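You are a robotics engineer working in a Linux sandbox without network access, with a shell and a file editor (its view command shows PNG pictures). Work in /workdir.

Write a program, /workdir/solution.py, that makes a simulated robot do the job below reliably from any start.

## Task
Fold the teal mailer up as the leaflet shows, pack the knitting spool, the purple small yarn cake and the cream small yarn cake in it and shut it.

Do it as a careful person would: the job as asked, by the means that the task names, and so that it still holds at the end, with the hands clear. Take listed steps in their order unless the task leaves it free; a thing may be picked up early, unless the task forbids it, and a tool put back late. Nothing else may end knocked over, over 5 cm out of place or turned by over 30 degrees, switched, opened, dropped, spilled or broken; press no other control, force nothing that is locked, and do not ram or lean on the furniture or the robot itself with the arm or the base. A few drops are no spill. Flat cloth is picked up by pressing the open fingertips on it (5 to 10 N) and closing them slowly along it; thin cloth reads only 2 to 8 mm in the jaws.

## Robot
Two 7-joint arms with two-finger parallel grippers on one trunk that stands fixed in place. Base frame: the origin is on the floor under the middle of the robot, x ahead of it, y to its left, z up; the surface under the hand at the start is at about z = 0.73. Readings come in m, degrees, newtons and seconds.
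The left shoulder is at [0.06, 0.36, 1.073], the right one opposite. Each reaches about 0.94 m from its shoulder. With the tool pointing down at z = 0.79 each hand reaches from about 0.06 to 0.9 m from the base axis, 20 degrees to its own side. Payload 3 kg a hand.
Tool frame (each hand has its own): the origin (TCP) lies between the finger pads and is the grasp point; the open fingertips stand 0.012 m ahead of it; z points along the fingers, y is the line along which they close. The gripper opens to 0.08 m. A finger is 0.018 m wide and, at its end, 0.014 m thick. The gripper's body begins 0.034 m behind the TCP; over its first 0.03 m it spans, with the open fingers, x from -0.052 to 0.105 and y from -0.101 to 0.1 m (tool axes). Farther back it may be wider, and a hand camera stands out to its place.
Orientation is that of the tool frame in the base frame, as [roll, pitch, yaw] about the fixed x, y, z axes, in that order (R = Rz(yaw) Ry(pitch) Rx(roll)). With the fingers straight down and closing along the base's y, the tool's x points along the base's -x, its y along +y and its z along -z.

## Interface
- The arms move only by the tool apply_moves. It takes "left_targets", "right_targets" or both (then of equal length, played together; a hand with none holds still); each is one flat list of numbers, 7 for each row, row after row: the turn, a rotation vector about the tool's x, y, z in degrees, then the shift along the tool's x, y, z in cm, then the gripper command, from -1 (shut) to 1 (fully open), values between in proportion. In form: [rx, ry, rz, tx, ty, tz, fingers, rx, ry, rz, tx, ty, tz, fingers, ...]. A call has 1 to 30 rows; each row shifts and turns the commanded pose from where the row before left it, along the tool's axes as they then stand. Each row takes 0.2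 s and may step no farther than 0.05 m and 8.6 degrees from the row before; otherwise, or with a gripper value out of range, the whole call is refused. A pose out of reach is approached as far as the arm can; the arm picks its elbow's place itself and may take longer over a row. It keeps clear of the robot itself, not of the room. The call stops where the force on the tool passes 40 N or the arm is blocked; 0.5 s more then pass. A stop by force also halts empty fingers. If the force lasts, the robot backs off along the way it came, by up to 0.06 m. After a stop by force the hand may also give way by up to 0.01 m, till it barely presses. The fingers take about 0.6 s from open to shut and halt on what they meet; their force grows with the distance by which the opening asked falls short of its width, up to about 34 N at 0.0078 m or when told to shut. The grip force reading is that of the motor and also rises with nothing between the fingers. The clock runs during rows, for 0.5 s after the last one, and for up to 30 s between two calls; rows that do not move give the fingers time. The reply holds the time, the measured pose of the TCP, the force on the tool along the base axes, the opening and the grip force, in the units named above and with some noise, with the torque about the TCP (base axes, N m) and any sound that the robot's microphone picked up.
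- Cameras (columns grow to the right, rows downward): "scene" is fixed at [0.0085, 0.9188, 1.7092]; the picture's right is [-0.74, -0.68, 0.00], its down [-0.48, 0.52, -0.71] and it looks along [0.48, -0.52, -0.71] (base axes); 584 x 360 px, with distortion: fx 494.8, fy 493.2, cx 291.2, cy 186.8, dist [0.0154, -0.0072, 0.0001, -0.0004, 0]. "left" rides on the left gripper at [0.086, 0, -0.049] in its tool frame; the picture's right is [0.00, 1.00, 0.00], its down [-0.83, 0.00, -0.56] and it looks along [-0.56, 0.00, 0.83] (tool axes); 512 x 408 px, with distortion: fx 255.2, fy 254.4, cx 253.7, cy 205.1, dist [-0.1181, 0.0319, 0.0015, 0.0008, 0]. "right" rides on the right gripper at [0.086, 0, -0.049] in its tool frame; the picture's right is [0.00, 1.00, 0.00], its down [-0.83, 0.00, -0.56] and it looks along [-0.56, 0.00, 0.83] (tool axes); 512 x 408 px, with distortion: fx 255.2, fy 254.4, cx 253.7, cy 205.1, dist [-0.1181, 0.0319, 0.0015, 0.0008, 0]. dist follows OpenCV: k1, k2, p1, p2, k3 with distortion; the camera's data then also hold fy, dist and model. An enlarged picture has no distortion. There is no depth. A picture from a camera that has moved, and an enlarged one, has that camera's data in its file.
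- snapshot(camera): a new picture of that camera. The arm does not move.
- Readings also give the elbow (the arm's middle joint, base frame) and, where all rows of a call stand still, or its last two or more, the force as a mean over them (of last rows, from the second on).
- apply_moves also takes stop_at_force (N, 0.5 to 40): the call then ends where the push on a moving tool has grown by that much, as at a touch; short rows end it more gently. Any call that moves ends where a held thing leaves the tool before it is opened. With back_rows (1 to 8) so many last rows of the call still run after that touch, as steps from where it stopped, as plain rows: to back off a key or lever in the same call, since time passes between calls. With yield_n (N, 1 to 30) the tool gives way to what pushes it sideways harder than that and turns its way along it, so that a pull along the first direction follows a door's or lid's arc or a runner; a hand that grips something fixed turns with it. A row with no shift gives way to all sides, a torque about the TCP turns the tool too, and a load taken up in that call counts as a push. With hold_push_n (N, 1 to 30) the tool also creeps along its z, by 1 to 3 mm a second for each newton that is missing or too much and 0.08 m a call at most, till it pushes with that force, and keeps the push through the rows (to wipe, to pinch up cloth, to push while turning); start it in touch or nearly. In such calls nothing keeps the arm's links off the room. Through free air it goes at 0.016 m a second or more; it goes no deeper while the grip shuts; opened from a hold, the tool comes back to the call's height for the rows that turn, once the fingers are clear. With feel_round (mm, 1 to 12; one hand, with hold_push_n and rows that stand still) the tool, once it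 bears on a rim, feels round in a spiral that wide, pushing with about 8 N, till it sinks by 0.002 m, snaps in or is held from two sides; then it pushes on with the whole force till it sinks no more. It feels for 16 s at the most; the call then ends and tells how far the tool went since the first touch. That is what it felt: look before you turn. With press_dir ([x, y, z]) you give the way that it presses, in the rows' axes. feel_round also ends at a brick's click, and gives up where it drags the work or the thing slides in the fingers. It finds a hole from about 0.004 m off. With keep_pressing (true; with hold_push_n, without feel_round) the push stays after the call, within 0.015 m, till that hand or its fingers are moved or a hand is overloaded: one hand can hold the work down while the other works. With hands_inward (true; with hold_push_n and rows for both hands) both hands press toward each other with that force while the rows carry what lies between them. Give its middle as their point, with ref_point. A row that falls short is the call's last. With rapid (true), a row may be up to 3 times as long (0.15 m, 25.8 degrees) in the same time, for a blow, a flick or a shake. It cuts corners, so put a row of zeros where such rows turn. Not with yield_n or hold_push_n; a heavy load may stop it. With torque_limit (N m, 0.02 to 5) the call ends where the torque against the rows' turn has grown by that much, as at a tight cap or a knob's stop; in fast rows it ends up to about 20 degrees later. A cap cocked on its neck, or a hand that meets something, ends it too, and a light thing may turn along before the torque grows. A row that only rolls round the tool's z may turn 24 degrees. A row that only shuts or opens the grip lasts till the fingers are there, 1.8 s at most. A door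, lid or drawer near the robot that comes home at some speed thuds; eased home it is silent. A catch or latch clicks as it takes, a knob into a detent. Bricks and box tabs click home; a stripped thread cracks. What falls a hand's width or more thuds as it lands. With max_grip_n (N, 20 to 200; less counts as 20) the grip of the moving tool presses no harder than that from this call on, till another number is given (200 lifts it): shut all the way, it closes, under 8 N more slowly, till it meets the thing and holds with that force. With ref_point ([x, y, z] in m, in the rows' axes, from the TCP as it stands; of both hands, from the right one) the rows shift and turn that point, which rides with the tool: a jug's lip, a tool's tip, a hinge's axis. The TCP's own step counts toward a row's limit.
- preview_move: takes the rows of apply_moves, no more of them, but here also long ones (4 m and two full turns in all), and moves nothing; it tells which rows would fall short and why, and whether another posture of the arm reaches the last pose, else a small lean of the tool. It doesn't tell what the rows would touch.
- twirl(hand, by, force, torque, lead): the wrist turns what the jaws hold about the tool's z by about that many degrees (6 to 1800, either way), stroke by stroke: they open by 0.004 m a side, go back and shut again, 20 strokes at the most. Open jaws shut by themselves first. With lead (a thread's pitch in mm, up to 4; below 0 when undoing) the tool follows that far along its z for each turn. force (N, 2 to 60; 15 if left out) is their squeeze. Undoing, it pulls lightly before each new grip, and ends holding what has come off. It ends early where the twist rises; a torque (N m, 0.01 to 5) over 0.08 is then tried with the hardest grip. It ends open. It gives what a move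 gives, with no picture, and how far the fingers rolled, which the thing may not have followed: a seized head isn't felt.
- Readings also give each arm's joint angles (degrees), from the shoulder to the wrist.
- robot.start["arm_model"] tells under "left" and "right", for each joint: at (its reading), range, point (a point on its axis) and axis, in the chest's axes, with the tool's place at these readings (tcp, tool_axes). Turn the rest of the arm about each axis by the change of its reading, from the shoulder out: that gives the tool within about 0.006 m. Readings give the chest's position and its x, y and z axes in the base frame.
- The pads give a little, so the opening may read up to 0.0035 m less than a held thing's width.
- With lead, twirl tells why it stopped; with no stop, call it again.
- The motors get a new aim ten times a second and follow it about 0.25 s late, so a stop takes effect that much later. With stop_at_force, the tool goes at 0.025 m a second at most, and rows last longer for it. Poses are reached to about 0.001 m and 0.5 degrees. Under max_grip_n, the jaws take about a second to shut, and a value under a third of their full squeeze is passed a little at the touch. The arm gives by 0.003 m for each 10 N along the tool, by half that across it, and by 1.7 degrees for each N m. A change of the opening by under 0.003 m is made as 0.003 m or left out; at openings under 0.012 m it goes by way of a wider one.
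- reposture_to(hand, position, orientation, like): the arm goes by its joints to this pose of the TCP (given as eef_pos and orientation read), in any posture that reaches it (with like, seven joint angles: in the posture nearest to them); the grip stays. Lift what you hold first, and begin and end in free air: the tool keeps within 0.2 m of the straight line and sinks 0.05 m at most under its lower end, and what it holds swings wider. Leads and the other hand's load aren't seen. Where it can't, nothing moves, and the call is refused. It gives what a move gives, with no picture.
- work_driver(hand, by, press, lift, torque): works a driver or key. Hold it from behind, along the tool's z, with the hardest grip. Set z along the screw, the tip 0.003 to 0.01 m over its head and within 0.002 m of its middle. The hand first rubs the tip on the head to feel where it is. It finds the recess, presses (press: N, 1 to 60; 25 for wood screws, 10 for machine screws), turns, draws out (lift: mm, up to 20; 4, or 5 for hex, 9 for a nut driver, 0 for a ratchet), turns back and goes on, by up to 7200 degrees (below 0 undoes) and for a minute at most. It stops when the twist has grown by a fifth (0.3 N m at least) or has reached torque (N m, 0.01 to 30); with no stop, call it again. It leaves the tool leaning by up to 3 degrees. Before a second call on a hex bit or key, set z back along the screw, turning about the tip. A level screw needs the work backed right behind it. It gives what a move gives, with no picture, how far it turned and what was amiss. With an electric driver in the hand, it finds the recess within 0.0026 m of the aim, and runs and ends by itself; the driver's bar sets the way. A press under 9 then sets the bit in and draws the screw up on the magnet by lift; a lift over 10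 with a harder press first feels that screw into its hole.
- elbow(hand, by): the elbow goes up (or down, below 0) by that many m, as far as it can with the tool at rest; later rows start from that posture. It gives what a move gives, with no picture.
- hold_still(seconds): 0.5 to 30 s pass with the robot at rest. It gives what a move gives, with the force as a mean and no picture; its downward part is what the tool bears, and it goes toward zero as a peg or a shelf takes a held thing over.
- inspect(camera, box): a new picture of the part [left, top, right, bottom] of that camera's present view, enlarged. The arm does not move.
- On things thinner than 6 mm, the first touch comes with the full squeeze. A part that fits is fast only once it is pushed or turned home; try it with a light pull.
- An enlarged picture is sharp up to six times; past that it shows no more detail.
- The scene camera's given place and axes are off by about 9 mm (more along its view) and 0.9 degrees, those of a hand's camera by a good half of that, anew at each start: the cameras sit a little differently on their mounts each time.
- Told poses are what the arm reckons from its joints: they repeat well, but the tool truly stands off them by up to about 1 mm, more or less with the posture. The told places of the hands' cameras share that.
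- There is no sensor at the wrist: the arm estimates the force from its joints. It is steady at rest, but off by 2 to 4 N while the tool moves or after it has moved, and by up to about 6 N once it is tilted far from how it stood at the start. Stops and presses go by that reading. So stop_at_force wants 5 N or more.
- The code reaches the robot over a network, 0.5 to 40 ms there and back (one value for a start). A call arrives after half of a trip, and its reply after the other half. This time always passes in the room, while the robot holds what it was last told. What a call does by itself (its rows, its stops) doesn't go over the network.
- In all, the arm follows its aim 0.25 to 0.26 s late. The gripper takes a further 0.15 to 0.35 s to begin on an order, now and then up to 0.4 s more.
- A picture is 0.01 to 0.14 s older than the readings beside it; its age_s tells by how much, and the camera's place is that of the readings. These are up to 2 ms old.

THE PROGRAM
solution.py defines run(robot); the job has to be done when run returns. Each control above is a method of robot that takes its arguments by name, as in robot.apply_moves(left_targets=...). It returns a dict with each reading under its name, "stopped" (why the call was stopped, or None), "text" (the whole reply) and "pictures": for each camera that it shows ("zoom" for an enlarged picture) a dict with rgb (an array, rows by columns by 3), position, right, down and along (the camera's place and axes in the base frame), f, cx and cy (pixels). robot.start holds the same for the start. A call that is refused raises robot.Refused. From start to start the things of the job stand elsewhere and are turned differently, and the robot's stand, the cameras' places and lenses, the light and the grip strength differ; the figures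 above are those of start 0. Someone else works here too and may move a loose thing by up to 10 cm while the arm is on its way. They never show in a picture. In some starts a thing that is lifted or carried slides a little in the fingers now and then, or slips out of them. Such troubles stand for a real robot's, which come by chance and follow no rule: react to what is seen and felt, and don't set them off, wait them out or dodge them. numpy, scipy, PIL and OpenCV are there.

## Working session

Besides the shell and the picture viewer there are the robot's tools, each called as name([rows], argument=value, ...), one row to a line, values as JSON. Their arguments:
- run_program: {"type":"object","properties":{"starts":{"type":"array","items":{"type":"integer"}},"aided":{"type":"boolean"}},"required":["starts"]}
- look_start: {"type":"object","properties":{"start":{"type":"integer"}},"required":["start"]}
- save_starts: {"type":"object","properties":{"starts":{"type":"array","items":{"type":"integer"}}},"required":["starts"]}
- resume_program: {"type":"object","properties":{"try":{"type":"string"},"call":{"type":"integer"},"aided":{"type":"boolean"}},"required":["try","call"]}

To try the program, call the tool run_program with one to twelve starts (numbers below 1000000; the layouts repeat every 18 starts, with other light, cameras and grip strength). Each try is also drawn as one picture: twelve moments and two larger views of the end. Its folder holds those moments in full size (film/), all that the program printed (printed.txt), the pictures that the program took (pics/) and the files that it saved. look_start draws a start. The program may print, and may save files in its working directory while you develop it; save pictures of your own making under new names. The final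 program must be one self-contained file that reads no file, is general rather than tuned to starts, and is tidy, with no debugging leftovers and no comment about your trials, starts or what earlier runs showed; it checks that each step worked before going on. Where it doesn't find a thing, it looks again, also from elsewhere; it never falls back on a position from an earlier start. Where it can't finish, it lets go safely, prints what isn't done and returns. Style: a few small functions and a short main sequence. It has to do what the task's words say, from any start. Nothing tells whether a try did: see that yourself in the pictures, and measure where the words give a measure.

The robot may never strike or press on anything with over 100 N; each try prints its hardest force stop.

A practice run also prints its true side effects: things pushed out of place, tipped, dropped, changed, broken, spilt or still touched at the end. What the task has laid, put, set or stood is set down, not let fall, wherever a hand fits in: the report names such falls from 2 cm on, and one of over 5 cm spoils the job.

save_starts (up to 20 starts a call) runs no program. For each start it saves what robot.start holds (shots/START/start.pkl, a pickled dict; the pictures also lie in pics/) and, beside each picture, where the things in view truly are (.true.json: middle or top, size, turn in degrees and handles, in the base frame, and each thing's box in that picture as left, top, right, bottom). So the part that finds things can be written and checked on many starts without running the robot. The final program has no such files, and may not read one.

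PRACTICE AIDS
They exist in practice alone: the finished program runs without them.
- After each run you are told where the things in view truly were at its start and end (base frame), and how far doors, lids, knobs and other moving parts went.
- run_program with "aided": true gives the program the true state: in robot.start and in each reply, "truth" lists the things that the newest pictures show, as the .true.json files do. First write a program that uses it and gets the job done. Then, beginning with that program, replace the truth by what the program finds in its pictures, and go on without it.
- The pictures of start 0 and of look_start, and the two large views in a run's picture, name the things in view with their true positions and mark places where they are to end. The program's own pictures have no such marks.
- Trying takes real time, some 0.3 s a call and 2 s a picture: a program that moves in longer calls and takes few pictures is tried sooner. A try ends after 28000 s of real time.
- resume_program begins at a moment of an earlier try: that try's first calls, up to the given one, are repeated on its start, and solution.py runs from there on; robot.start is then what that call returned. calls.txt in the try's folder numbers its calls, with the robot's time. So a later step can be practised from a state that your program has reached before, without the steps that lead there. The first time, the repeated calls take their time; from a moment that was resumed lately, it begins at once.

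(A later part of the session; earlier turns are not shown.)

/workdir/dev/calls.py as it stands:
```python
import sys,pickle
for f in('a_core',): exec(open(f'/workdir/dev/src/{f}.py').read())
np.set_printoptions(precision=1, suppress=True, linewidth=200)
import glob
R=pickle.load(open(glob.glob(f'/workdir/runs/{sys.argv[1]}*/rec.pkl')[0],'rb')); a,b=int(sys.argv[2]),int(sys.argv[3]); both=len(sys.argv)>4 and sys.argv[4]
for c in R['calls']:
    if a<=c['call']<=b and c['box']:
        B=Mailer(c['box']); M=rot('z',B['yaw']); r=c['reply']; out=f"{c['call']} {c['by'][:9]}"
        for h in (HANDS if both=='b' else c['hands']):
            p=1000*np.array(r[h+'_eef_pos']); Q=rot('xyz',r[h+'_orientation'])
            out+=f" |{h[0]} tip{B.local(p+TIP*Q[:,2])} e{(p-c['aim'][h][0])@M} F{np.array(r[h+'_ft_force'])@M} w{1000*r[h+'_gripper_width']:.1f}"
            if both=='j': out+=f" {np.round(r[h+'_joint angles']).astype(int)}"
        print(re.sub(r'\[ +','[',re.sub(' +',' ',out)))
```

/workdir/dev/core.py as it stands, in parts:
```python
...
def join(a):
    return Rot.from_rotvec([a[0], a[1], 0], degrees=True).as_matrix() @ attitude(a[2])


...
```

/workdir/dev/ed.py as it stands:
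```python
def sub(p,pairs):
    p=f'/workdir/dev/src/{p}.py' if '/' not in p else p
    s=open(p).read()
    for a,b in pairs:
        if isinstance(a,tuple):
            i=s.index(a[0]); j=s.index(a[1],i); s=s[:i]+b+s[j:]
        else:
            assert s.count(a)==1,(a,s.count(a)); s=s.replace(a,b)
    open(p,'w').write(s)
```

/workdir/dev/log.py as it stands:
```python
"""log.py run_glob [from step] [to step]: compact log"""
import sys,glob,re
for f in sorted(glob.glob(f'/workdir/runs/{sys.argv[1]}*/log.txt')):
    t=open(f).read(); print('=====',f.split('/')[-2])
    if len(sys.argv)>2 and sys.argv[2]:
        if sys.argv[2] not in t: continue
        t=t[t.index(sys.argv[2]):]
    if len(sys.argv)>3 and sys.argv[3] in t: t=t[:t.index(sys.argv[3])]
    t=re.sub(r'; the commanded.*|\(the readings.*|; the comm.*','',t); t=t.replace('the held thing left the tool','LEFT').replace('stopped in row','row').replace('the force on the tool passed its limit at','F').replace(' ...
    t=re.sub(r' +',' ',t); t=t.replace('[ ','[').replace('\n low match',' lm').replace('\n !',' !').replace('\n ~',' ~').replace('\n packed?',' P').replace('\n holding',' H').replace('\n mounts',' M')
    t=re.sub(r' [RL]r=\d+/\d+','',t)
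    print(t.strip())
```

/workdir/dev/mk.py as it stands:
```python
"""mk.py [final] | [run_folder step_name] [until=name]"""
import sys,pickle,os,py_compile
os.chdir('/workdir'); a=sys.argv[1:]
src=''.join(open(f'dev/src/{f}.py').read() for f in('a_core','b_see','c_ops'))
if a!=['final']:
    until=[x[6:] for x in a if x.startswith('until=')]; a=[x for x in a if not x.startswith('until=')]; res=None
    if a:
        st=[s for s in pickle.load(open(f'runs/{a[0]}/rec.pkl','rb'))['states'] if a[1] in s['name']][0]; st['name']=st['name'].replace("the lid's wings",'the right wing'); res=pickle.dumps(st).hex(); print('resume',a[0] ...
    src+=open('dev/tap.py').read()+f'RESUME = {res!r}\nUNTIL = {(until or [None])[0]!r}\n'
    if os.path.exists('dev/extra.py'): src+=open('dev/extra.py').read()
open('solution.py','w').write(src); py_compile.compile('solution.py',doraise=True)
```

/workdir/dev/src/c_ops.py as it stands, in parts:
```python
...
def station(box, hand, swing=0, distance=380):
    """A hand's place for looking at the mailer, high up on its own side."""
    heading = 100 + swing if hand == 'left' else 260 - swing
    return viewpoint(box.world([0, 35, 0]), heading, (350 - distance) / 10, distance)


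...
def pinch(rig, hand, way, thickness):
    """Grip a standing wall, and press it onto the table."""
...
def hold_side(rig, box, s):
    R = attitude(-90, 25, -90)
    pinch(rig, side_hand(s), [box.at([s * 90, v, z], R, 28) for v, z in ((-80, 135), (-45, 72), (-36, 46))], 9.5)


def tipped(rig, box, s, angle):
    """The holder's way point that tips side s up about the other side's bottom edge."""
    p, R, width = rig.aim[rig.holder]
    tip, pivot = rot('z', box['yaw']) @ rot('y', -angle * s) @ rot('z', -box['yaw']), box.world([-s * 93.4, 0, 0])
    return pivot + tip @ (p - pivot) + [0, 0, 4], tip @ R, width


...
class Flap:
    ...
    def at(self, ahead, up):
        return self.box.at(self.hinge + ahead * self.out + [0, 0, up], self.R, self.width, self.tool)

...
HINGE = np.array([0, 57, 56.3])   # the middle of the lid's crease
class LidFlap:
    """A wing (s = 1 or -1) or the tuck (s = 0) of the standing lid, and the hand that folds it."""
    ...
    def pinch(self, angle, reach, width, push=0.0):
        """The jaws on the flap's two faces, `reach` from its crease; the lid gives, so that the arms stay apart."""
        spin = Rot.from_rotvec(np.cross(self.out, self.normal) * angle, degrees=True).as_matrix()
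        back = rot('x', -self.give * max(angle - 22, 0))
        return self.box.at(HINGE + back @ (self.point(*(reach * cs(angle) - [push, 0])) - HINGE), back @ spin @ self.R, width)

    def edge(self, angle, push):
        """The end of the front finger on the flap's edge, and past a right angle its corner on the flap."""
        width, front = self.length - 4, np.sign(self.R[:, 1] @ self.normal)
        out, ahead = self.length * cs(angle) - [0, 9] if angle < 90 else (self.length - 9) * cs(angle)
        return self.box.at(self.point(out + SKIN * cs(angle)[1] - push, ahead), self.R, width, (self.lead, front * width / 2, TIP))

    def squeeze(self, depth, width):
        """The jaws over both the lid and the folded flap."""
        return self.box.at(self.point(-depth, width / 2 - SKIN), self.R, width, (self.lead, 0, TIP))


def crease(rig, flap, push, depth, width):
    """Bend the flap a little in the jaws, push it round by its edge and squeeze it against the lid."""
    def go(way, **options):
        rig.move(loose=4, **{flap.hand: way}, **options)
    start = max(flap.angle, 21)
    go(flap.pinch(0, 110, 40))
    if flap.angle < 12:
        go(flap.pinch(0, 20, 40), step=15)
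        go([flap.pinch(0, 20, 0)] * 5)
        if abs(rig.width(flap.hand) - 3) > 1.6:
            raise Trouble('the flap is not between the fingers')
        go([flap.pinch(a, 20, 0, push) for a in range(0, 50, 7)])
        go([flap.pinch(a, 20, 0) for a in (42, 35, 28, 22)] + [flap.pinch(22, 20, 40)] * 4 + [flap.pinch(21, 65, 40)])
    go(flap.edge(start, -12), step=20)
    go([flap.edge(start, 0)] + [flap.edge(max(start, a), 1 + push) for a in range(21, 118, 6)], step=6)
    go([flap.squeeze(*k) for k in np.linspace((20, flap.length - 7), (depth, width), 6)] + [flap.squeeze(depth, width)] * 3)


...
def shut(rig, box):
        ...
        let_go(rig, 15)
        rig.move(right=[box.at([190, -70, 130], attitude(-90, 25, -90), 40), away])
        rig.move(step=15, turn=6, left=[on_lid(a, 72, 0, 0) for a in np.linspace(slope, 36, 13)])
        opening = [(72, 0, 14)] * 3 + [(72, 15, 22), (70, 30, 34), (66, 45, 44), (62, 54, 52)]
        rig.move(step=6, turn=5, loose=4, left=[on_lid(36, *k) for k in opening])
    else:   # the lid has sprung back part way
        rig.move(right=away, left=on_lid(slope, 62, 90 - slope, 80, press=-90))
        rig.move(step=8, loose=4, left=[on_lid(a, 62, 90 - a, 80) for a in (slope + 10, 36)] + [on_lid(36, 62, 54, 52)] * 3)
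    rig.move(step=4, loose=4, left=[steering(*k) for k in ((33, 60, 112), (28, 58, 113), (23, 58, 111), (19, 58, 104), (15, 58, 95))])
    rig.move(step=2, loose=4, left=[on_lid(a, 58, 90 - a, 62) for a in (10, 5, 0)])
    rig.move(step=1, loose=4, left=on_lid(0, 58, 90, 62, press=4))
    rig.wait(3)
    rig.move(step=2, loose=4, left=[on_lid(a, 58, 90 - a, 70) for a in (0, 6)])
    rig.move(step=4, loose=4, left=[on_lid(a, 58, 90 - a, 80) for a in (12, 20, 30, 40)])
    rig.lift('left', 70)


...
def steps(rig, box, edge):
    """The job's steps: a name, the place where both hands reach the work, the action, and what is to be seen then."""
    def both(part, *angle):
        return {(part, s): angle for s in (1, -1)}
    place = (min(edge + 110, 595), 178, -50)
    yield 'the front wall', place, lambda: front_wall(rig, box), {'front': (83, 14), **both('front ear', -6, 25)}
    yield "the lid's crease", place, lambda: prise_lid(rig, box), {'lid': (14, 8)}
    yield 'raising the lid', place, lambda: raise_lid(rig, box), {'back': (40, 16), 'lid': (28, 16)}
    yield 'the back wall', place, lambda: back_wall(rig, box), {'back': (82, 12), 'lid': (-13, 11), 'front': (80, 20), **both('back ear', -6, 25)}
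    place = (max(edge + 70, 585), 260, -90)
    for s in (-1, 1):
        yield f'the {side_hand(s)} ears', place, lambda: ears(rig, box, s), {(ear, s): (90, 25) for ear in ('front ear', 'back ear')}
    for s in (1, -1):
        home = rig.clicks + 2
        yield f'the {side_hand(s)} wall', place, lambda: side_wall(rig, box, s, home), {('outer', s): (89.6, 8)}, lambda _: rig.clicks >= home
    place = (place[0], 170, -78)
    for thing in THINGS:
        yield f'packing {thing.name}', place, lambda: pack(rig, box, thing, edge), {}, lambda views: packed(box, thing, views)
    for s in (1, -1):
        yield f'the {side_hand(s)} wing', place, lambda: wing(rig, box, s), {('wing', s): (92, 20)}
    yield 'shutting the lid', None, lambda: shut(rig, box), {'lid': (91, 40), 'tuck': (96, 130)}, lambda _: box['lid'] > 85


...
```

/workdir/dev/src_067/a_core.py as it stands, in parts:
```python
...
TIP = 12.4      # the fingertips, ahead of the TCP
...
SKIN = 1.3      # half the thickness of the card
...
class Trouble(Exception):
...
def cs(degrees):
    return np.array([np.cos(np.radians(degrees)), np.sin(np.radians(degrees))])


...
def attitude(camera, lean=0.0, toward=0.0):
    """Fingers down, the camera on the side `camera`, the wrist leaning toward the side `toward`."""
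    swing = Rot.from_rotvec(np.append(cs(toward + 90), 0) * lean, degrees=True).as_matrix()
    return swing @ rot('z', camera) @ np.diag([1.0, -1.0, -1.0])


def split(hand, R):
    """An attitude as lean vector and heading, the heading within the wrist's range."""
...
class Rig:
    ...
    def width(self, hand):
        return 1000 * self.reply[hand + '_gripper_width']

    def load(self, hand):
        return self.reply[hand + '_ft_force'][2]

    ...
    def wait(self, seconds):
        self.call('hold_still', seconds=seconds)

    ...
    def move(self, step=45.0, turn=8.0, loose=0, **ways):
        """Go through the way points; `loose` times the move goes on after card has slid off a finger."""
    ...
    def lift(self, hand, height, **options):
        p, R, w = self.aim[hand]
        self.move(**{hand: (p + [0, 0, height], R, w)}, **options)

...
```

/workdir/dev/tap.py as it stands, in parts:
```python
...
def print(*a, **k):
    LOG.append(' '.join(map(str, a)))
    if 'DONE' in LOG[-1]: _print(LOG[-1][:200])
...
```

```bash
cd /workdir && python dev/calls.py 068 228 238; python dev/calls.py 068 258 274; python - <<'E'
import pickle,glob
for f in sorted(glob.glob('/workdir/runs/0[56][0189]_*/rec.pkl')):
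    R=pickle.load(open(f,'rb')); out=[]; last=None
    for L in R['looks']:
        if 'wing' not in L['step'] and 'shut' not in L['step']: continue
        T={e['name'].replace('teal mailer ',''):e.get('now') for p in R['pics'][L['first']:L.get('last',L['first']+2)] for e in p['truth']}
        if L['step']=='the right wing': continue
        out.append(' '.join(f"{n}{T[k]}" for n,k in (('l','lid'),('t','tuck flap'),('Rw','right lid wing'),('Lw','left lid wing'),('Rr','right wall top'),('Lr','left wall top')) if k in T))
    if out: print(f.split('/')[-2],' | '.join(out[:4]))
E
```

```text
228 latch |r tip[101.2 -0.7 14.1] e[-3.6 -0.7 4.1] F[-10.4 -3.1 6.4] w24.9
229 press |r tip[101.2 -0.7 14.1] e[-3.6 -0.7 4.7] F[-9.9 -4.1 7.9] w24.9
230 press |r tip[101. -0.4 13.7] e[-3.8 -0.5 8.3] F[-5.3 -8.1 15.3] w24.4
231 press |r tip[100.9 -0.3 13.3] e[-4. -0.4 10.8] F[-6.1 -7.4 18.4] w27.3
232 press |r tip[100.8 -0.1 12.5] e[-4. -0.2 12. ] F[-4.4 -11.9 22.1] w27.3
233 press |r tip[101.2 -0.1 12. ] e[-3.7 -0.2 12.5] F[-4.2 -9. 21. ] w27.3
234 latch |r tip[101.9 -0.9 15.6] e[-1.1 -0.9 -1.4] F[-6.3 -0.9 -5.3] w26.0
235 latch |r tip[93. -0.2 19.3] e[1. -0.3 -0.7] F[1.1 -0.4 0. ] w28.8
236 latch |r tip[92.5 -0. 99.7] e[0.5 -0.1 -0.3] F[-0.7 -2. -0.8] w28.8
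237 let_go |l tip[-56.5 -56.2 34.8] e[-0.5 0.4 0.3] F[1. 0.6 0. ] w2.9
238 let_go |l tip[-56.5 -56.2 34.8] e[-0.5 0.4 0.3] F[0.7 0.6 -0.3] w39.8
258 roll_over |l tip[-81.9 -0.1 46.4] e[-1.4 -0.1 1.3] F[-0.9 -0.1 4.3] w35.2
259 roll_over |l tip[-79.3 -0.1 34.9] e[-0.7 -0.1 0.9] F[1.2 0.5 2.2] w32.8
260 roll_over |l tip[-79.8 0.1 20.9] e[-0.4 0.1 0.4] F[0.8 -0.4 0. ] w30.1
261 latch |l tip[-83.2 -0.2 19.5] e[0.2 -0.2 1.5] F[1.3 -4.5 5.4] w22.9
262 latch |l tip[-86.7 -0.7 20.4] e[1.1 -0.7 0.9] F[4.3 -2.2 3.6] w18.9
263 latch |l tip[-90.4 -0.2 21.4] e[-2.3 -0.3 1.9] F[-1. -2.7 3.8] w9.2
264 latch |l tip[-102. 0.5 12.1] e[2.9 0.4 2.1] F[9.4 0.4 7.1] w27.3
265 press |l tip[-102. 0.3 12. ] e[2.9 0.2 2.6] F[9.5 -0.6 6.2] w27.3
266 press |l tip[-102. 0.8 11.5] e[2.9 0.7 6.1] F[9.6 -2.6 14.8] w27.1
267 press |l tip[-101.9 0.6 11. ] e[3. 0.5 9.6] F[10. -6.2 24.8] w26.6
268 press |l tip[-101.9 0.7 11. ] e[3. 0.6 10.8] F[9.8 -6.1 26.4] w26.6
269 press |l tip[-101.9 0.7 11. ] e[3. 0.6 11.5] F[9.7 -8.1 30. ] w26.6
270 latch |l tip[-101.7 -0.9 14.9] e[1.3 -0.9 -2.1] F[5.4 0.2 -2.9] w26.6
271 latch |l tip[-92.5 -0.5 19.3] e[-0.5 -0.5 -0.7] F[-0.2 -0.2 -1.1] w29.9
272 latch |l tip[-92.5 -0.7 99.8] e[-0.5 -0.7 -0.2] F[-0. -1. -1.2] w29.9
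273 let_go |r tip[56.1 -56.2 34.2] e[0.1 0.3 -0.3] F[-1.2 -1.5 0.8] w2.9
274 let_go |r tip[56.1 -56.1 34.2] e[0.1 0.4 -0.3] F[-1.3 -1.3 -0.1] w39.8
058_start19 l-9.7 t-1.3 Rw83.7 Lw91.3 Rr89.6 Lr81.4 | l54.8 t-2.1 Rw87.8 Lw91.2 Rr89.4 Lr81.4 | l51.5 t1.5 Rw87.7 Lw91.2 Rr89.4 Lr81.4 | l55.0 t1.9 Rw87.8 Lw91.2 Rr89.4 Lr81.4
058_start20 l-6.7 t-1.2 Rw47.3 Lw100.3 Rr89.3 Lr90.9 | l-7.3 t-1.2 Rw47.3 Lw103.1 Rr89.2 Lr90.9 | l-7.3 t-1.2 Rw47.3 Lw103.1 Rr89.2 Lr90.9 | l-7.3 t-1.2 Rw47.3 Lw103.1 Rr89.2 Lr90.9
058_start28 l-6.5 t-1.3 Rw100.1 Lw47.0 Rr88.6 | l-5.6 t-1.3 Rw99.9 Lw47.2 Rr88.6 Lr83.9 | l-5.3 t-1.3 Rw99.9 Lw47.2 Rr88.6 Lr83.9 | l-5.8 t-1.3 Rw99.8 Lw43.1 Rr88.6 Lr83.9
059_start19 l-6.7 t-1.3 Rw87.7 Lw88.2 Rr88.6 Lr82.3 | Rw88.9 Lw88.9 Rr87.5 Lr82.3 | Rw88.8 Lw88.8 Rr87.5 Lr82.3
060_start20 l-4.8 t-1.3 Rw88.0 Lw88.3 Rr86.6 Lr93.4 | l90.2 Rw88.8 Lw88.8 Rr85.0 Lr93.4
061_start21 l-5.8 t-1.2 Rw89.5 Lw87.4 Rr84.1 Lr89.5 | l54.8 t103.0 Rw89.4 Lw87.8 Rr82.6 Lr89.5 | Rw89.4 Lw88.8 Rr82.6 Lr89.5
061_start24 l-3.4 t-1.3 Rw87.4 Lw87.0 Rr84.6 Lr89.6 | Rw88.8 Lw88.8 Rr83.2 Lr89.6
061_start25 l-5.1 t-1.3 Rw88.0 Lw88.2 Rr83.8 Lr90.4 | l55.0 t103.1 Rw88.1 Lw88.2 Rr81.8 Lr90.4 | Rw88.9 Lw88.8 Rr81.8 Lr90.4
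061_start31 l-4.4 t-1.3 Rw87.6 Lw87.9 Rr85.4 Lr84.4 | Rw88.9 Lw88.9 Rr84.1 Lr84.4
061_start33 l-3.8 t-1.3 Rw87.7 Lw88.1 Rr84.7 Lr90.3 | l-4.2 t20.9 Rw87.6 Lw87.9 Rr82.8 Lr90.3 | l41.8 t103.5 Rw87.9 Lw88.2 Rr81.7 Lr90.3 | l43.6 t103.5 Rw87.9 Lw88.2 Rr81.7 Lr90.2
061_start35 l-4.2 t-1.3 Rw87.9 Lw87.4 Rr83.0 Lr90.1 | l54.9 t103.1 Rw88.0 Lw87.8 Rr81.4 Lr90.1 | Rw88.9 Lw88.9 Rr81.4 Lr90.1
068_start33 l-4.0 t-1.3 Rw88.9 Lw87.9 Rr80.5 Lr88.9 | l54.6 t103.0 Rw88.9 Lw88.0 Rr79.0 Lr88.8 | l56.3 t103.0 Rw88.9 Lw88.0 Rr79.0 Lr88.8 | l56.6 t103.1 Rw88.9 Lw88.0 Rr79.0 Lr88.8
```

```bash
cd /workdir && cat > dev/extra.py <<'E'

WIDTH = {1: 28, -1: 18}
def wing(rig, box, s):
    flap = LidFlap(box, s)
    rig.move(**{flap.hand: station(box, flap.hand, 0, 450)})
    hold_side(rig, box, -s)
    crease(rig, flap, 0, 30, WIDTH[s])
    rig.wait(3)
    rig.move(step=15, loose=4, **{flap.hand: [flap.squeeze(30, 45)] * 3 + [flap.squeeze(depth, 55) for depth in (15, -15, -70)]})
_attempt = attempt
def attempt(rig, box, place, action, expected, check=None):
    n = [0]
    def act():
        n[0] += 1
        if n[0] > 2: raise SystemExit
        action()
    try: _attempt(rig, box, place, act, expected, check)
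    except SystemExit: raise Trouble('twice')
E
python dev/mk.py 068_start33 "right wing"
```

```text
resume 068_start33 call 362 the right wing
```

resume_program(try="068_start33", call=362, aided=true)

```text
start 33: the program ran to its end; ended at 742 s after 105 calls; force stops 2, the hardest at 46 N; side effects: none; picture: runs/073_start33/film.png
truly, at the start (base frame, m): teal mailer middle [0.54, 0.154, 0.731], turned -64.0 degrees; knitting spool middle [0.553, -0.284, 0.751], turned 5.0 degrees; teal mailer inside top [0.544, 0.156, 0.733], turned -64.0 degrees; small yarn cake middle [0.557, -0.201, 0.753], turned -175.0 degrees; small yarn cake middle [0.526, -0.119, 0.753], turned -135.0 degrees; wooden tray middle [0.545, -0.203, 0.737], turned 5.0 degrees; teal mailer front wall middle [0.465, 0.117, 0.731], turned to 0.0 degrees (shut 90.0, open 0.0); teal mailer left front ear middle [0.415, 0.22, 0.731], turned to -0.0 degrees (shut 90.0, open 0.0); teal mailer back wall middle [0.615, 0.192, 0.731], turned to -0.0 degrees (shut 90.0, open 0.0); teal mailer left outer wall middle [0.486, 0.263, 0.731], turned to -0.0 degrees (shut 90.0, open 0.0); teal mailer right front ear middle [0.517, 0.015, 0.731], turned to -0.0 degrees (shut 90.0, open 0.0); teal mailer right outer wall middle [0.594, 0.046, 0.731], turned to -0.0 degrees (shut 90.0, open 0.0); teal mailer left wall top middle [0.472, 0.29, 0.731], turned to 0.0 degrees (shut 90.0, open 0.0); teal mailer left back ear middle [0.563, 0.294, 0.731], turned to 0.0 degrees (shut 90.0, open 0.0); teal mailer right wall top middle [0.608, 0.018, 0.731], turned to 0.0 degrees (shut 90.0, open 0.0); teal mailer right back ear middle [0.665, 0.089, 0.731], turned to 0.0 degrees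 (shut 90.0, open 0.0)
truly, at the end (base frame, m): teal mailer middle [0.575, 0.188, 0.732], turned -68.0 degrees; knitting spool middle [0.589, 0.13, 0.75], turned 22.0 degrees; teal mailer inside top [0.579, 0.189, 0.733], turned -68.0 degrees; small yarn cake middle [0.529, 0.231, 0.752], turned -122.0 degrees; small yarn cake middle [0.548, 0.181, 0.752], turned -124.0 degrees; teal mailer left lid wing middle [0.568, 0.274, 0.838], turned to 88.3 degrees (shut 90.0, open 0.0); teal mailer right lid wing middle [0.631, 0.118, 0.838], turned to 79.9 degrees (shut 90.0, open 0.0); teal mailer tuck flap middle [0.587, 0.192, 0.884], turned to 104.2 degrees (shut 90.0, open 0.0); teal mailer lid middle [0.617, 0.205, 0.84], turned to 10.4 degrees (shut 90.0, open 0.0); teal mailer right wall top middle [0.609, 0.104, 0.786], turned to 95.0 degrees (shut 90.0, open 0.0); teal mailer left wall top middle [0.542, 0.271, 0.787], turned to 88.9 degrees (shut 90.0, open 0.0); teal mailer right outer wall middle [0.61, 0.101, 0.759], turned to 89.6 degrees (shut 90.0, open 0.0); teal mailer right inner wall middle [0.608, 0.107, 0.759], turned to 85.4 degrees (shut 90.0, open 0.0); teal mailer left outer wall middle [0.541, 0.275, 0.759], turned to 89.5 degrees (shut 90.0, open 0.0); teal mailer left inner wall middle [0.543, 0.268, 0.76], turned to 90.4 degrees (shut 90.0, open 0.0); teal mailer front wall middle [0.523, 0.167, 0.759], turned to 90.0 degrees (shut 90.0, open 0.0)
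truly, parts that move: teal mailer front wall turns from 90 (shut) to 0 (open) degrees: 0 at the start, 0 to 90.4 on the way, 90 at the end; teal mailer left front ear turns from 90 (shut) to 0 (open) degrees: -0 at the start, -8.4 to 150.2 on the way, 89.5 at the end; teal mailer back wall turns from 90 (shut) to 0 (open) degrees: -0 at the start, -0 to 91.4 on the way, 91.1 at the end; teal mailer left outer wall turns from 90 (shut) to 0 (open) degrees: -0 at the start, -0 to 90.5 on the way, 89.5 at the end; teal mailer right front ear turns from 90 (shut) to 0 (open) degrees: -0 at the start, -8.4 to 152.4 on the way, 89.5 at the end; teal mailer right outer wall turns from 90 (shut) to 0 (open) degrees: -0 at the start, -0 to 90.5 on the way, 89.6 at the end; teal mailer left wall top turns from 90 (shut) to 0 (open) degrees: 0 at the start, 0 to 98.2 on the way, 88.9 at the end; teal mailer left back ear turns from 90 (shut) to 0 (open) degrees: 0 at the start, -4.4 to 144.8 on the way, 89.5 at the end
NOT DONE: shutting the lid (twice)
```

```bash
cd /workdir && python dev/log.py 073 | cut -c1-250; python dev/calls.py 073 424 436
```

```text
===== 073_start33
the right wing lm 0.67 lm 0.66
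 look c386 t591 q0.66 at 583,170,-78.1 err [-0.6 -1.7] -0.2 Ri=90/97 Rw=79/81 (-45, 22, 22, 'c', 0) (59, -3, 20, 88, 0) (-5, -19, 22, 'c', 0)
the left wing
 look c410 t633 q0.73 at 584,171,-78.6 err [-0.2 -1.3] -0.2 Ri=90/99 Lw=89/89 (60, -3, 20, 88, 0) (-44, 22, 22, 'c', 0) (-5, -18, 22, 'c', 0)
shutting the lid ! 431 row 13 (left hand): F 46 N 
 back off: row 13 (left hand): F 46 N (the reading lm 0.46 lm 0.27
 look c443 t693 q0.77 at 580,188,-68.8 err [0.3 0.7] 0.8 lid=13/11 tuck=125/104 (59, -9, 20, 90, 0) (-58, -27, 22, 'c', 0) (-4, -28, 22, 'c', 0) ! 460 row 13 (left hand): F 45 N 
 back off: row 13 (left hand): F 45 N (the reading
 look c467 t742 q0.72 at 576,189,-69.1 err [-0.4 0.7] -0.8 lid=13/10 tuck=103/104 (-3, -28, 22, 'c', 0) (-57, -27, 22, 'c', 0) (59, -8, 20, 90, 0)
NOT DONE: shutting the lid (twice)
 back off: twice
424 crease |l tip[-0.1 57. 129.5] e[-0.2 0.4 1.2] F[-0.3 -0.9 3.5] w14.7
425 shut |l tip[-0.3 56.9 128.7] e[-0.3 0.3 0.4] F[-0.1 -1.5 1.7] w7.0
426 let_go |r tip[89.4 -35.9 45.7] e[-0.7 0. 0.2] F[-2.2 0.2 -0.5] w9.0
427 let_go |r tip[90.2 -35.9 45.8] e[0.3 0.1 0.3] F[-0.7 -2.1 -0.8] w40.0
428 let_go |r tip[90.3 -36.1 55.2] e[0.3 -0.1 -0.3] F[-1.3 -2.4 -0.9] w40.0
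429 let_go |r tip[89.9 -36.4 70.1] e[-0.1 -0.4 -0.4] F[0.2 -0.6 -0.1] w40.0
430 shut |r tip[202.6 -44.3 278.3] e[-0.1 -0. -0.2] F[-1.6 -1.6 -1.3] w80.1
431 shut |l tip[-0.3 8.7 116.4] e[0. 0. 0.] F[-0.9 0.8 2. ] w9.0
432 back_off |l tip[-0.4 8.8 114.9] e[0. 0. -1.6] F[-1.6 2.4 1.5] w29.3
433 back_off |l tip[-0. -39.7 149.5] e[0.4 -0.7 -3.2] F[-1.8 1.4 0.4] w29.0
434 look |l tip[-139.7 37.4 245.3] e[0.1 -1.1 -1.7] F[-0.2 -1.2 -1.3] w80.1 |r tip[130.2 -16.4 247.1] e[-0.1 -0.4 0.1] F[-0.1 -1.2 -1. ] w80.1
```

```bash
cd /workdir && python - <<'E'
exec(open('dev/ed.py').read())
sub('c_ops',[
(("def crease(rig, flap, push, depth, width):","    rig.move(step=4, loose=4, left=[steering"),'''def crease(rig, box, s, push, depth, width):
    """Bend a flap of the lid a little in the jaws, push it round by its edge and squeeze it toward the lid."""
    def go(way, **options):
        rig.move(loose=4, **{flap.hand: way}, **options)
    flap = LidFlap(box, s)
    start = max(flap.angle, 21)
    go(station(box, flap.hand, 0, 450))
    hold_side(rig, box, -s or 1)
    if not s:   # the spool rolls inward, clear of the wing
        rig.move(step=4, right=[tipped(rig, box, 1, 8)] * 5 + [rig.aim['right']])
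    go(flap.pinch(0, 110, 40))
    if flap.angle < 12:
        go(flap.pinch(0, 20, 40), step=15)
        go([flap.pinch(0, 20, 0)] * 5)
        if abs(rig.width(flap.hand) - 3) > 1.6:
            raise Trouble('the flap is not between the fingers')
        go([flap.pinch(a, 20, 0, push) for a in range(0, 50, 7)])
        go([flap.pinch(a, 20, 0) for a in (42, 35, 28, 22)] + [flap.pinch(22, 20, 40)] * 4 + [flap.pinch(21, 65, 40)])
    go(flap.edge(start, -12), step=20)
    go([flap.edge(start, 0)] + [flap.edge(max(start, a), 1 + push) for a in range(21, 118, 6)], step=6)
    go([flap.squeeze(*k) for k in np.linspace((20, flap.length - 7), (depth, width), 6)] + [flap.squeeze(depth, width)] * 3, step=6)
    rig.wait(3)
    go([flap.squeeze(depth, 45)] * 3 + [flap.squeeze(d, 56) for d in (15, -15, -70)], step=15)


def shut(rig, box):
    """One finger swings the lid down, while the other steers the tuck in behind the front wall."""
    def on_lid(slope, reach, width, press=0.0):
        """The rear fingertip on the lid, which stands at `slope` from shut."""
        v, z = HINGE[1:] + reach * cs(180 - slope) + (SKIN - press) * cs(90 - slope)
        return box.at([0, v, z], attitude(180), width, (0, width / 2, TIP))

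    def steering(slope, reach, tuck):
        """The jaws astride the lid's corner, the front finger holding the tuck at that angle."""
        c, n = cs(slope)
        return on_lid(slope, reach, (109.7 - reach) * (c + n * np.tan(np.radians(slope + 90 - tuck))) + SKIN * (1 + n))
    start = max(180 - box['back'] - box['lid'], 36) + 12
    swing = [on_lid(a, np.interp(a, [36, 97], [62, 80]), 80) for a in np.linspace(start, 36, 12)]
    rig.move(right=station(box, 'right', 0, 450), left=(swing[0][0] + [0, 0, 90], *swing[0][1:]))
    rig.move(step=10, loose=4, left=swing + [on_lid(36, 62, 52)] * 3)
'''),
("on_lid(a, 58, 90 - a, 62)","on_lid(a, 58, 62)"),
("on_lid(0, 58, 90, 62, press=4)","on_lid(0, 58, 62, press=4)"),
("on_lid(a, 58, 90 - a, 70)","on_lid(a, 58, 70)"),
("on_lid(a, 58, 90 - a, 80)","on_lid(a, 58, 80)"),
("""lambda: wing(rig, box, s), {('wing', s): (92, 20)}
""","""lambda: crease(rig, box, s, 0, 30, 18), {('wing', s): (92, 20)}
    yield 'the tuck', place, lambda: crease(rig, box, 0, 1, 24, 26), {'tuck': (80, 30)}
"""),
])
sub('/workdir/dev/extra.py',[(("WIDTH = ","_attempt = "),"")])
E
sed -n '/^def shut/,/^# ----/p' dev/src/c_ops.py; python dev/mk.py 068_start33 "right wing"
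```

```text
def shut(rig, box):
    """One finger swings the lid down, while the other steers the tuck in behind the front wall."""
    def on_lid(slope, reach, width, press=0.0):
        """The rear fingertip on the lid, which stands at `slope` from shut."""
        v, z = HINGE[1:] + reach * cs(180 - slope) + (SKIN - press) * cs(90 - slope)
        return box.at([0, v, z], attitude(180), width, (0, width / 2, TIP))

    def steering(slope, reach, tuck):
        """The jaws astride the lid's corner, the front finger holding the tuck at that angle."""
        c, n = cs(slope)
        return on_lid(slope, reach, (109.7 - reach) * (c + n * np.tan(np.radians(slope + 90 - tuck))) + SKIN * (1 + n))
    start = max(180 - box['back'] - box['lid'], 36) + 12
    swing = [on_lid(a, np.interp(a, [36, 97], [62, 80]), 80) for a in np.linspace(start, 36, 12)]
    rig.move(right=station(box, 'right', 0, 450), left=(swing[0][0] + [0, 0, 90], *swing[0][1:]))
    rig.move(step=10, loose=4, left=swing + [on_lid(36, 62, 52)] * 3)
    rig.move(step=4, loose=4, left=[steering(*k) for k in ((33, 60, 112), (28, 58, 113), (23, 58, 111), (19, 58, 104), (15, 58, 95))])
    rig.move(step=2, loose=4, left=[on_lid(a, 58, 62) for a in (10, 5, 0)])
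    rig.move(step=1, loose=4, left=on_lid(0, 58, 62, press=4))
    rig.wait(3)
    rig.move(step=2, loose=4, left=[on_lid(a, 58, 70) for a in (0, 6)])
    rig.move(step=4, loose=4, left=[on_lid(a, 58, 80) for a in (12, 20, 30, 40)])
    rig.lift('left', 70)


# ---------------------------------------------------------------- the job
resume 068_start33 call 362 the right wing
```

resume_program(try="068_start33", call=362, aided=true)

```text
start 33: the program ran to its end; ended at 715 s after 94 calls; force stops 2, the hardest at 44 N; side effects: none; picture: runs/074_start33/film.png
truly, at the start (base frame, m): teal mailer middle [0.54, 0.154, 0.731], turned -64.0 degrees; knitting spool middle [0.553, -0.284, 0.751], turned 5.0 degrees; teal mailer inside top [0.544, 0.156, 0.733], turned -64.0 degrees; small yarn cake middle [0.557, -0.201, 0.753], turned -175.0 degrees; small yarn cake middle [0.526, -0.119, 0.753], turned -135.0 degrees; wooden tray middle [0.545, -0.203, 0.737], turned 5.0 degrees; teal mailer front wall middle [0.465, 0.117, 0.731], turned to 0.0 degrees (shut 90.0, open 0.0); teal mailer left front ear middle [0.415, 0.22, 0.731], turned to -0.0 degrees (shut 90.0, open 0.0); teal mailer back wall middle [0.615, 0.192, 0.731], turned to -0.0 degrees (shut 90.0, open 0.0); teal mailer left outer wall middle [0.486, 0.263, 0.731], turned to -0.0 degrees (shut 90.0, open 0.0); teal mailer right front ear middle [0.517, 0.015, 0.731], turned to -0.0 degrees (shut 90.0, open 0.0); teal mailer right outer wall middle [0.594, 0.046, 0.731], turned to -0.0 degrees (shut 90.0, open 0.0); teal mailer left wall top middle [0.472, 0.29, 0.731], turned to 0.0 degrees (shut 90.0, open 0.0); teal mailer left back ear middle [0.563, 0.294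, 0.731], turned to 0.0 degrees (shut 90.0, open 0.0); teal mailer right wall top middle [0.608, 0.018, 0.731], turned to 0.0 degrees (shut 90.0, open 0.0); teal mailer right back ear middle [0.665, 0.089, 0.731], turned to 0.0 degrees (shut 90.0, open 0.0)
truly, at the end (base frame, m): teal mailer middle [0.554, 0.16, 0.731], turned -77.0 degrees; knitting spool middle [0.569, 0.1, 0.75], turned 11.0 degrees; teal mailer inside top [0.557, 0.161, 0.733], turned -77.0 degrees; small yarn cake middle [0.567, 0.212, 0.752], turned -178.0 degrees; small yarn cake middle [0.532, 0.161, 0.752], turned -139.0 degrees; teal mailer tuck flap middle [0.557, 0.161, 0.891], turned to 78.2 degrees (shut 90.0, open 0.0); teal mailer right lid wing middle [0.594, 0.084, 0.836], turned to 87.2 degrees (shut 90.0, open 0.0); teal mailer left lid wing middle [0.556, 0.246, 0.836], turned to 87.4 degrees (shut 90.0, open 0.0); teal mailer lid middle [0.594, 0.169, 0.84], turned to 14.3 degrees (shut 90.0, open 0.0); teal mailer right wall top middle [0.574, 0.072, 0.787], turned to 78.4 degrees (shut 90.0, open 0.0); teal mailer left wall top middle [0.533, 0.248, 0.787], turned to 88.7 degrees (shut 90.0, open 0.0); teal mailer right inner wall middle [0.573, 0.076, 0.761], turned to 100.7 degrees (shut 90.0, open 0.0); teal mailer right outer wall middle [0.575, 0.069, 0.759], turned to 89.6 degrees (shut 90.0, open 0.0); teal mailer left outer wall middle [0.532, 0.251, 0.759], turned to 89.5 degrees (shut 90.0, open 0.0); teal mailer left inner wall middle [0.534, 0.244, 0.76], turned to 90.5 degrees (shut 90.0, open 0.0); teal mailer left front ear middle [0.502, 0.241, 0.758], turned to 89.5 degrees (shut 90.0, open 0.0)
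truly, parts that move: teal mailer front wall turns from 90 (shut) to 0 (open) degrees: 0 at the start, 0 to 90.1 on the way, 90.1 at the end; teal mailer left front ear turns from 90 (shut) to 0 (open) degrees: -0 at the start, -0 to 90 on the way, 89.5 at the end; teal mailer back wall turns from 90 (shut) to 0 (open) degrees: -0 at the start, -0 to 90.7 on the way, 90.6 at the end; teal mailer left outer wall turns from 90 (shut) to 0 (open) degrees: -0 at the start, -0 to 90.4 on the way, 89.5 at the end; teal mailer right front ear turns from 90 (shut) to 0 (open) degrees: -0 at the start, -0 to -0 on the way, -0 at the end; teal mailer right outer wall turns from 90 (shut) to 0 (open) degrees: -0 at the start, -0 to 90.4 on the way, 89.6 at the end; teal mailer left wall top turns from 90 (shut) to 0 (open) degrees: 0 at the start, 0 to 89.8 on the way, 88.7 at the end; teal mailer left back ear turns from 90 (shut) to 0 (open) degrees: 0 at the start, 0 to 90 on the way, 89.5 at the end
NOT DONE: shutting the lid (twice)
```

```bash
cd /workdir && python dev/log.py 074 | cut -c1-250; python dev/calls.py 074 434 450; ls runs/074_start33/film
```

```text
===== 074_start33
the right wing
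 look c386 t591 q0.76 at 584,170,-78.2 err [-0.4 -0.9] -0.8 Ri=90/97 Rw=88/87 (59, -3, 20, 87, 0) (-45, 23, 22, 'c', 0) (-5, -18, 22, 'c', 0)
the left wing
 look c410 t635 q0.74 at 587,170,-78.7 err [-0.5 -1.4] -0.2 Ri=90/99 Lw=88/88 (59, -4, 20, 88, 0) (-45, 23, 22, 'c', 0) (-5, -19, 22, 'c', 0)
the tuck ! 424 row 8 (left hand): LEFT
 look c436 t683 q0.78 at 587,171,-78.7 err [-1.2 -0.5] -0.3 tuck=76/78 Ri=90/101 (59, -4, 20, 87, 0) (-6, -18, 22, 'c', 0) (-45, 24, 22, 'c', 0)
shutting the lid ! 439 row 8 (left hand): F 44 N 
 back off: row 8 (left hand): F 44 N 
 look c446 t699 q0.73 at 570,166,-78.4 err [-0.3 -0.8] -0.5 lid=15/13 tuck=76/78 Ri=90/101 (61, -2, 20, 88, 0) (-45, 23, 22, 'c', 0) (-5, -22, 22, 'c', 0) ! 449 row 8 (left hand): F 42 N 
 back off: row 8 (left hand): F 42 N 
 look c456 t715 q0.73 at 553,161,-77.5 err [-0.8 -0.7] -0.9 lid=16/14 tuck=75/78 Ri=90/101 (-48, 25, 22, 'c', 0) (-6, -21, 22, 'c', 0) (62, 1, 20, 88, 0)
NOT DONE: shutting the lid (twice)
 back off: twice
437 shut |l tip[0.9 37. 224. ] e[0.9 0.5 0.1] F[-0.4 -0.2 -0.6] w78.1 |r tip[202.5 -43.8 278.8] e[-0.3 0.1 0.3] F[-2.2 -1.5 0.5] w80.1
438 shut |l tip[0.6 -16.2 102.1] e[0.5 1.8 8.3] F[-4.2 -3.8 17.8] w61.6
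439 shut |l tip[1.7 -13.1 104. ] e[0. 0. 0.] F[0.8 -2.8 14. ] w54.1
440 back_off |l tip[1.7 -13.9 106.2] e[0. -0.9 2.2] F[0.6 -0.1 -0.3] w74.4
441 back_off |l tip[0.1 -20.3 156.8] e[-1.1 0.5 -6.8] F[-0.1 0.1 -1.8] w74.4
442 look |l tip[-140.8 40.5 239. ] e[-1. 2.8 -8. ] F[0.6 -1.7 -2.1] w78.3 |r tip[129.9 -15.8 247.7] e[-0.5 -0. 0.7] F[0.9 -2.4 0.8] w80.1
447 shut |l tip[0.1 15.5 223.7] e[0.2 0.3 0.2] F[-1.2 1.2 -1.3] w78.3 |r tip[201.6 -45.5 278.2] e[-0.8 -0.5 -0.3] F[-2.6 -1.8 -0.6] w80.1
448 shut |l tip[0.8 -16.8 102.2] e[0.7 1.2 8.4] F[-2.4 -3.9 18.2] w61.8
449 shut |l tip[1.5 -13.5 104.3] e[0. 0. 0.] F[-0.8 -2.7 12.9] w54.6
450 back_off |l tip[1.4 -14.1 106.3] e[-0. -0.7 2. ] F[0.5 -0.1 -0.9] w74.6
00_547s.png
01_576s.png
02_576s.png
03_606s.png
04_606s.png
05_639s.png
06_639s.png
07_674s.png
08_674s.png
09_711s.png
10_711s.png
11_715s.png
```

```bash
cd /workdir && python - <<'E'
exec(open('dev/ed.py').read())
sub('c_ops',[
(("def shut(rig, box):","# ---------------------------------------------------------------- the job"),'''def shut(rig, box):
    """Swing the lid down and steer the tuck in behind the front wall, where its spring holds the lid."""
    def on_lid(slope, reach, width, press=0.0, lean=0.0):
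        """The rear fingertip on the lid, which stands at `slope` from shut."""
        v, z = HINGE[1:] + reach * cs(180 - slope) + (SKIN - press) * cs(90 - slope)
        return box.at([0, v, z], attitude(180, lean, -90), width, (0, width / 2, TIP))

    def steering(slope, reach, tuck):
        """The jaws astride the lid's corner, the front finger holding the tuck at that angle."""
        c, n = cs(slope)
        return on_lid(slope, reach, (109.7 - reach) * (c + n * np.tan(np.radians(slope + 90 - tuck))) + SKIN * (1 + n))

    def go(way, step):
        rig.move(step=step, turn=5, loose=4, left=way)
    slope, away = 180 - box['back'] - box['lid'], station(box, 'right', 0, 450)
    if slope > 60:   # the lid's corner bears on the palm, which keeps the box from sliding
        rig.move(right=away, left=on_lid(slope, 190, 80, -15, 90 - slope))
        go([on_lid(slope, *k, 90 - slope) for k in [(75, 80, -15), (75, 66, 0)] + [(75, 36, 0)] * 3], 12)
        go([on_lid(a, 63.5, 36, 0, 90 - a) for a in np.linspace(slope, 36, 16)], 8)
    else:
        rig.move(right=away, left=on_lid(slope, 62, 80, -90))
        go([on_lid(a, 62, 80) for a in (slope + 10, 36)], 8)
    go([on_lid(36, 62, 52)] * 3, 6)
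    go([steering(*k) for k in ((33, 60, 112), (28, 58, 113), (23, 58, 111), (19, 58, 104), (15, 58, 95))], 4)
    go([on_lid(a, 58, 62) for a in (10, 5, 0)] + [on_lid(0, 58, 62, 4)], 2)
    rig.wait(3)
    go([on_lid(a, 58, 70) for a in (0, 6)], 2)
    go([on_lid(a, 58, 80) for a in (12, 40)], 6)
    rig.lift('left', 70)


'''),
])
E
python dev/mk.py 074_start33 "shutting"
```

```text
resume 074_start33 call 436 shutting the lid
```

resume_program(try="074_start33", call=436, aided=true)

```text
start 33: the program ran to its end; ended at 733 s after 25 calls; force stops 2, the hardest at 42 N; side effects: none; picture: runs/075_start33/film.png
truly, at the start (base frame, m): teal mailer middle [0.54, 0.154, 0.731], turned -64.0 degrees; knitting spool middle [0.553, -0.284, 0.751], turned 5.0 degrees; teal mailer inside top [0.544, 0.156, 0.733], turned -64.0 degrees; small yarn cake middle [0.557, -0.201, 0.753], turned -175.0 degrees; small yarn cake middle [0.526, -0.119, 0.753], turned -135.0 degrees; wooden tray middle [0.545, -0.203, 0.737], turned 5.0 degrees; teal mailer front wall middle [0.465, 0.117, 0.731], turned to 0.0 degrees (shut 90.0, open 0.0); teal mailer left front ear middle [0.415, 0.22, 0.731], turned to -0.0 degrees (shut 90.0, open 0.0); teal mailer back wall middle [0.615, 0.192, 0.731], turned to -0.0 degrees (shut 90.0, open 0.0); teal mailer left outer wall middle [0.486, 0.263, 0.731], turned to -0.0 degrees (shut 90.0, open 0.0); teal mailer right front ear middle [0.517, 0.015, 0.731], turned to -0.0 degrees (shut 90.0, open 0.0); teal mailer right outer wall middle [0.594, 0.046, 0.731], turned to -0.0 degrees (shut 90.0, open 0.0); teal mailer left wall top middle [0.472, 0.29, 0.731], turned to 0.0 degrees (shut 90.0,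 open 0.0); teal mailer left back ear middle [0.563, 0.294, 0.731], turned to 0.0 degrees (shut 90.0, open 0.0); teal mailer right wall top middle [0.608, 0.018, 0.731], turned to 0.0 degrees (shut 90.0, open 0.0); teal mailer right back ear middle [0.665, 0.089, 0.731], turned to 0.0 degrees (shut 90.0, open 0.0)
truly, at the end (base frame, m): teal mailer middle [0.552, 0.157, 0.731], turned -78.0 degrees; knitting spool middle [0.561, 0.091, 0.75], turned 11.0 degrees; teal mailer inside top [0.556, 0.158, 0.733], turned -78.0 degrees; small yarn cake middle [0.561, 0.211, 0.752], turned -178.0 degrees; small yarn cake middle [0.528, 0.158, 0.752], turned -138.0 degrees; teal mailer right lid wing middle [0.585, 0.08, 0.831], turned to 87.3 degrees (shut 90.0, open 0.0); teal mailer tuck flap middle [0.544, 0.156, 0.884], turned to 77.8 degrees (shut 90.0, open 0.0); teal mailer left lid wing middle [0.551, 0.242, 0.831], turned to 87.6 degrees (shut 90.0, open 0.0); teal mailer lid middle [0.587, 0.165, 0.838], turned to 21.1 degrees (shut 90.0, open 0.0); teal mailer right wall top middle [0.571, 0.069, 0.787], turned to 78.5 degrees (shut 90.0, open 0.0); teal mailer left wall top middle [0.533, 0.246, 0.787], turned to 88.8 degrees (shut 90.0, open 0.0); teal mailer right inner wall middle [0.57, 0.073, 0.761], turned to 100.7 degrees (shut 90.0, open 0.0); teal mailer right outer wall middle [0.571, 0.066, 0.759], turned to 89.6 degrees (shut 90.0, open 0.0); teal mailer left outer wall middle [0.533, 0.249, 0.759], turned to 89.5 degrees (shut 90.0, open 0.0); teal mailer left inner wall middle [0.534, 0.242, 0.76], turned to 90.5 degrees (shut 90.0, open 0.0); teal mailer left front ear middle [0.502, 0.239, 0.758], turned to 89.5 degrees (shut 90.0, open 0.0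)
truly, parts that move: teal mailer front wall turns from 90 (shut) to 0 (open) degrees: 0 at the start, 0 to 90.1 on the way, 90 at the end; teal mailer left front ear turns from 90 (shut) to 0 (open) degrees: -0 at the start, -0 to 90 on the way, 89.5 at the end; teal mailer back wall turns from 90 (shut) to 0 (open) degrees: -0 at the start, -0 to 91.4 on the way, 90.6 at the end; teal mailer left outer wall turns from 90 (shut) to 0 (open) degrees: -0 at the start, -0 to 90.4 on the way, 89.5 at the end; teal mailer right front ear turns from 90 (shut) to 0 (open) degrees: -0 at the start, -0 to -0 on the way, -0 at the end; teal mailer right outer wall turns from 90 (shut) to 0 (open) degrees: -0 at the start, -0 to 90.4 on the way, 89.6 at the end; teal mailer left wall top turns from 90 (shut) to 0 (open) degrees: 0 at the start, 0 to 89.8 on the way, 88.8 at the end; teal mailer left back ear turns from 90 (shut) to 0 (open) degrees: 0 at the start, 0 to 90 on the way, 89.5 at the end
NOT DONE: shutting the lid (twice)
```

```bash
cd /workdir && python dev/log.py 075 | cut -c1-250; python dev/calls.py 075 434 450; ls runs/075_start33/film
```

```text
===== 075_start33
shutting the lid ! 439 row 4 (left hand): LEFT ! 442 row 8 (left hand): F 42 N 
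 back off: row 8 (left hand): F 42 N 
 look c449 t708 q0.73 at 570,162,-78.4 err [1.1 -0.6] 0.1 lid=23/20 tuck=75/78 Ri=90/101 (-49, 22, 22, 'c', 0) (-5, -19, 22, 'c', 0) (65, -3, 20, 87, 0) ! 454 row 5 (left hand): F 41 N 
 back off: row 5 (left hand): F 41 N  lm 0.69 lm 0.43
 look c461 t732 q0.43 at 552,156,-78.7 err [0.6 -0.3] -0.8 lid=23/21 tuck=76/78 Ri=90/101 (-51, 20, 22, 'c', 0) (-6, -23, 22, 'c', 0) (66, -5, 20, 89, 0)
NOT DONE: shutting the lid (twice)
 back off: twice
437 shut |l tip[-1.3 37.8 247. ] e[-1.3 0.8 0.3] F[-0.3 -0.1 -1. ] w78.1 |r tip[202.9 -44.1 278.4] e[0. -0.2 -0.1] F[-2. -1.2 0.3] w80.1
438 shut |l tip[0.5 41.8 132.2] e[0.5 0. 0.6] F[0.1 -0. -2.3] w36.7
440 shut |l tip[0.7 -4.1 82.5] e[0.6 0. 2.3] F[-1.2 -0.9 6.4] w37.4
440 shut |l tip[0.7 -4.1 82.5] e[0.6 0. 2.3] F[-1.2 -0.9 6.4] w37.4
441 shut |l tip[1.8 -10.8 107.4] e[1.7 6.7 13.6] F[-1.8 6.4 22.1] w59.6
442 shut |l tip[2.7 -11.1 108.3] e[0. 0. 0.] F[-2.4 -2.7 14.8] w53.5
443 back_off |l tip[2.9 -12.3 110. ] e[0.3 -1.3 1.7] F[-0.5 0.4 -0.8] w73.3
444 back_off |l tip[0.8 -18.9 159.3] e[-0.8 0.7 -8.4] F[0.1 0.8 -2. ] w73.3
445 look |l tip[-140. 41.5 237. ] e[-0.1 3.8 -10. ] F[0.6 0.2 -0.8] w78.3 |r tip[130. -16. 246.8] e[-0.3 -0.3 -0.2] F[-0.5 -1.1 -0.1] w80.1
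450 shut |l tip[-0.3 -35.5 223.3] e[-0.3 0.5 -0.4] F[-0.3 0.3 -1. ] w78.3 |r tip[201.5 -45.4 278.4] e[-0.8 -0.2 -0.1] F[-2.8 -1.1 0. ] w80.1
00_547s.png
01_576s.png
02_576s.png
03_606s.png
04_606s.png
05_639s.png
06_639s.png
07_674s.png
08_674s.png
09_711s.png
10_711s.png
11_733s.png
```

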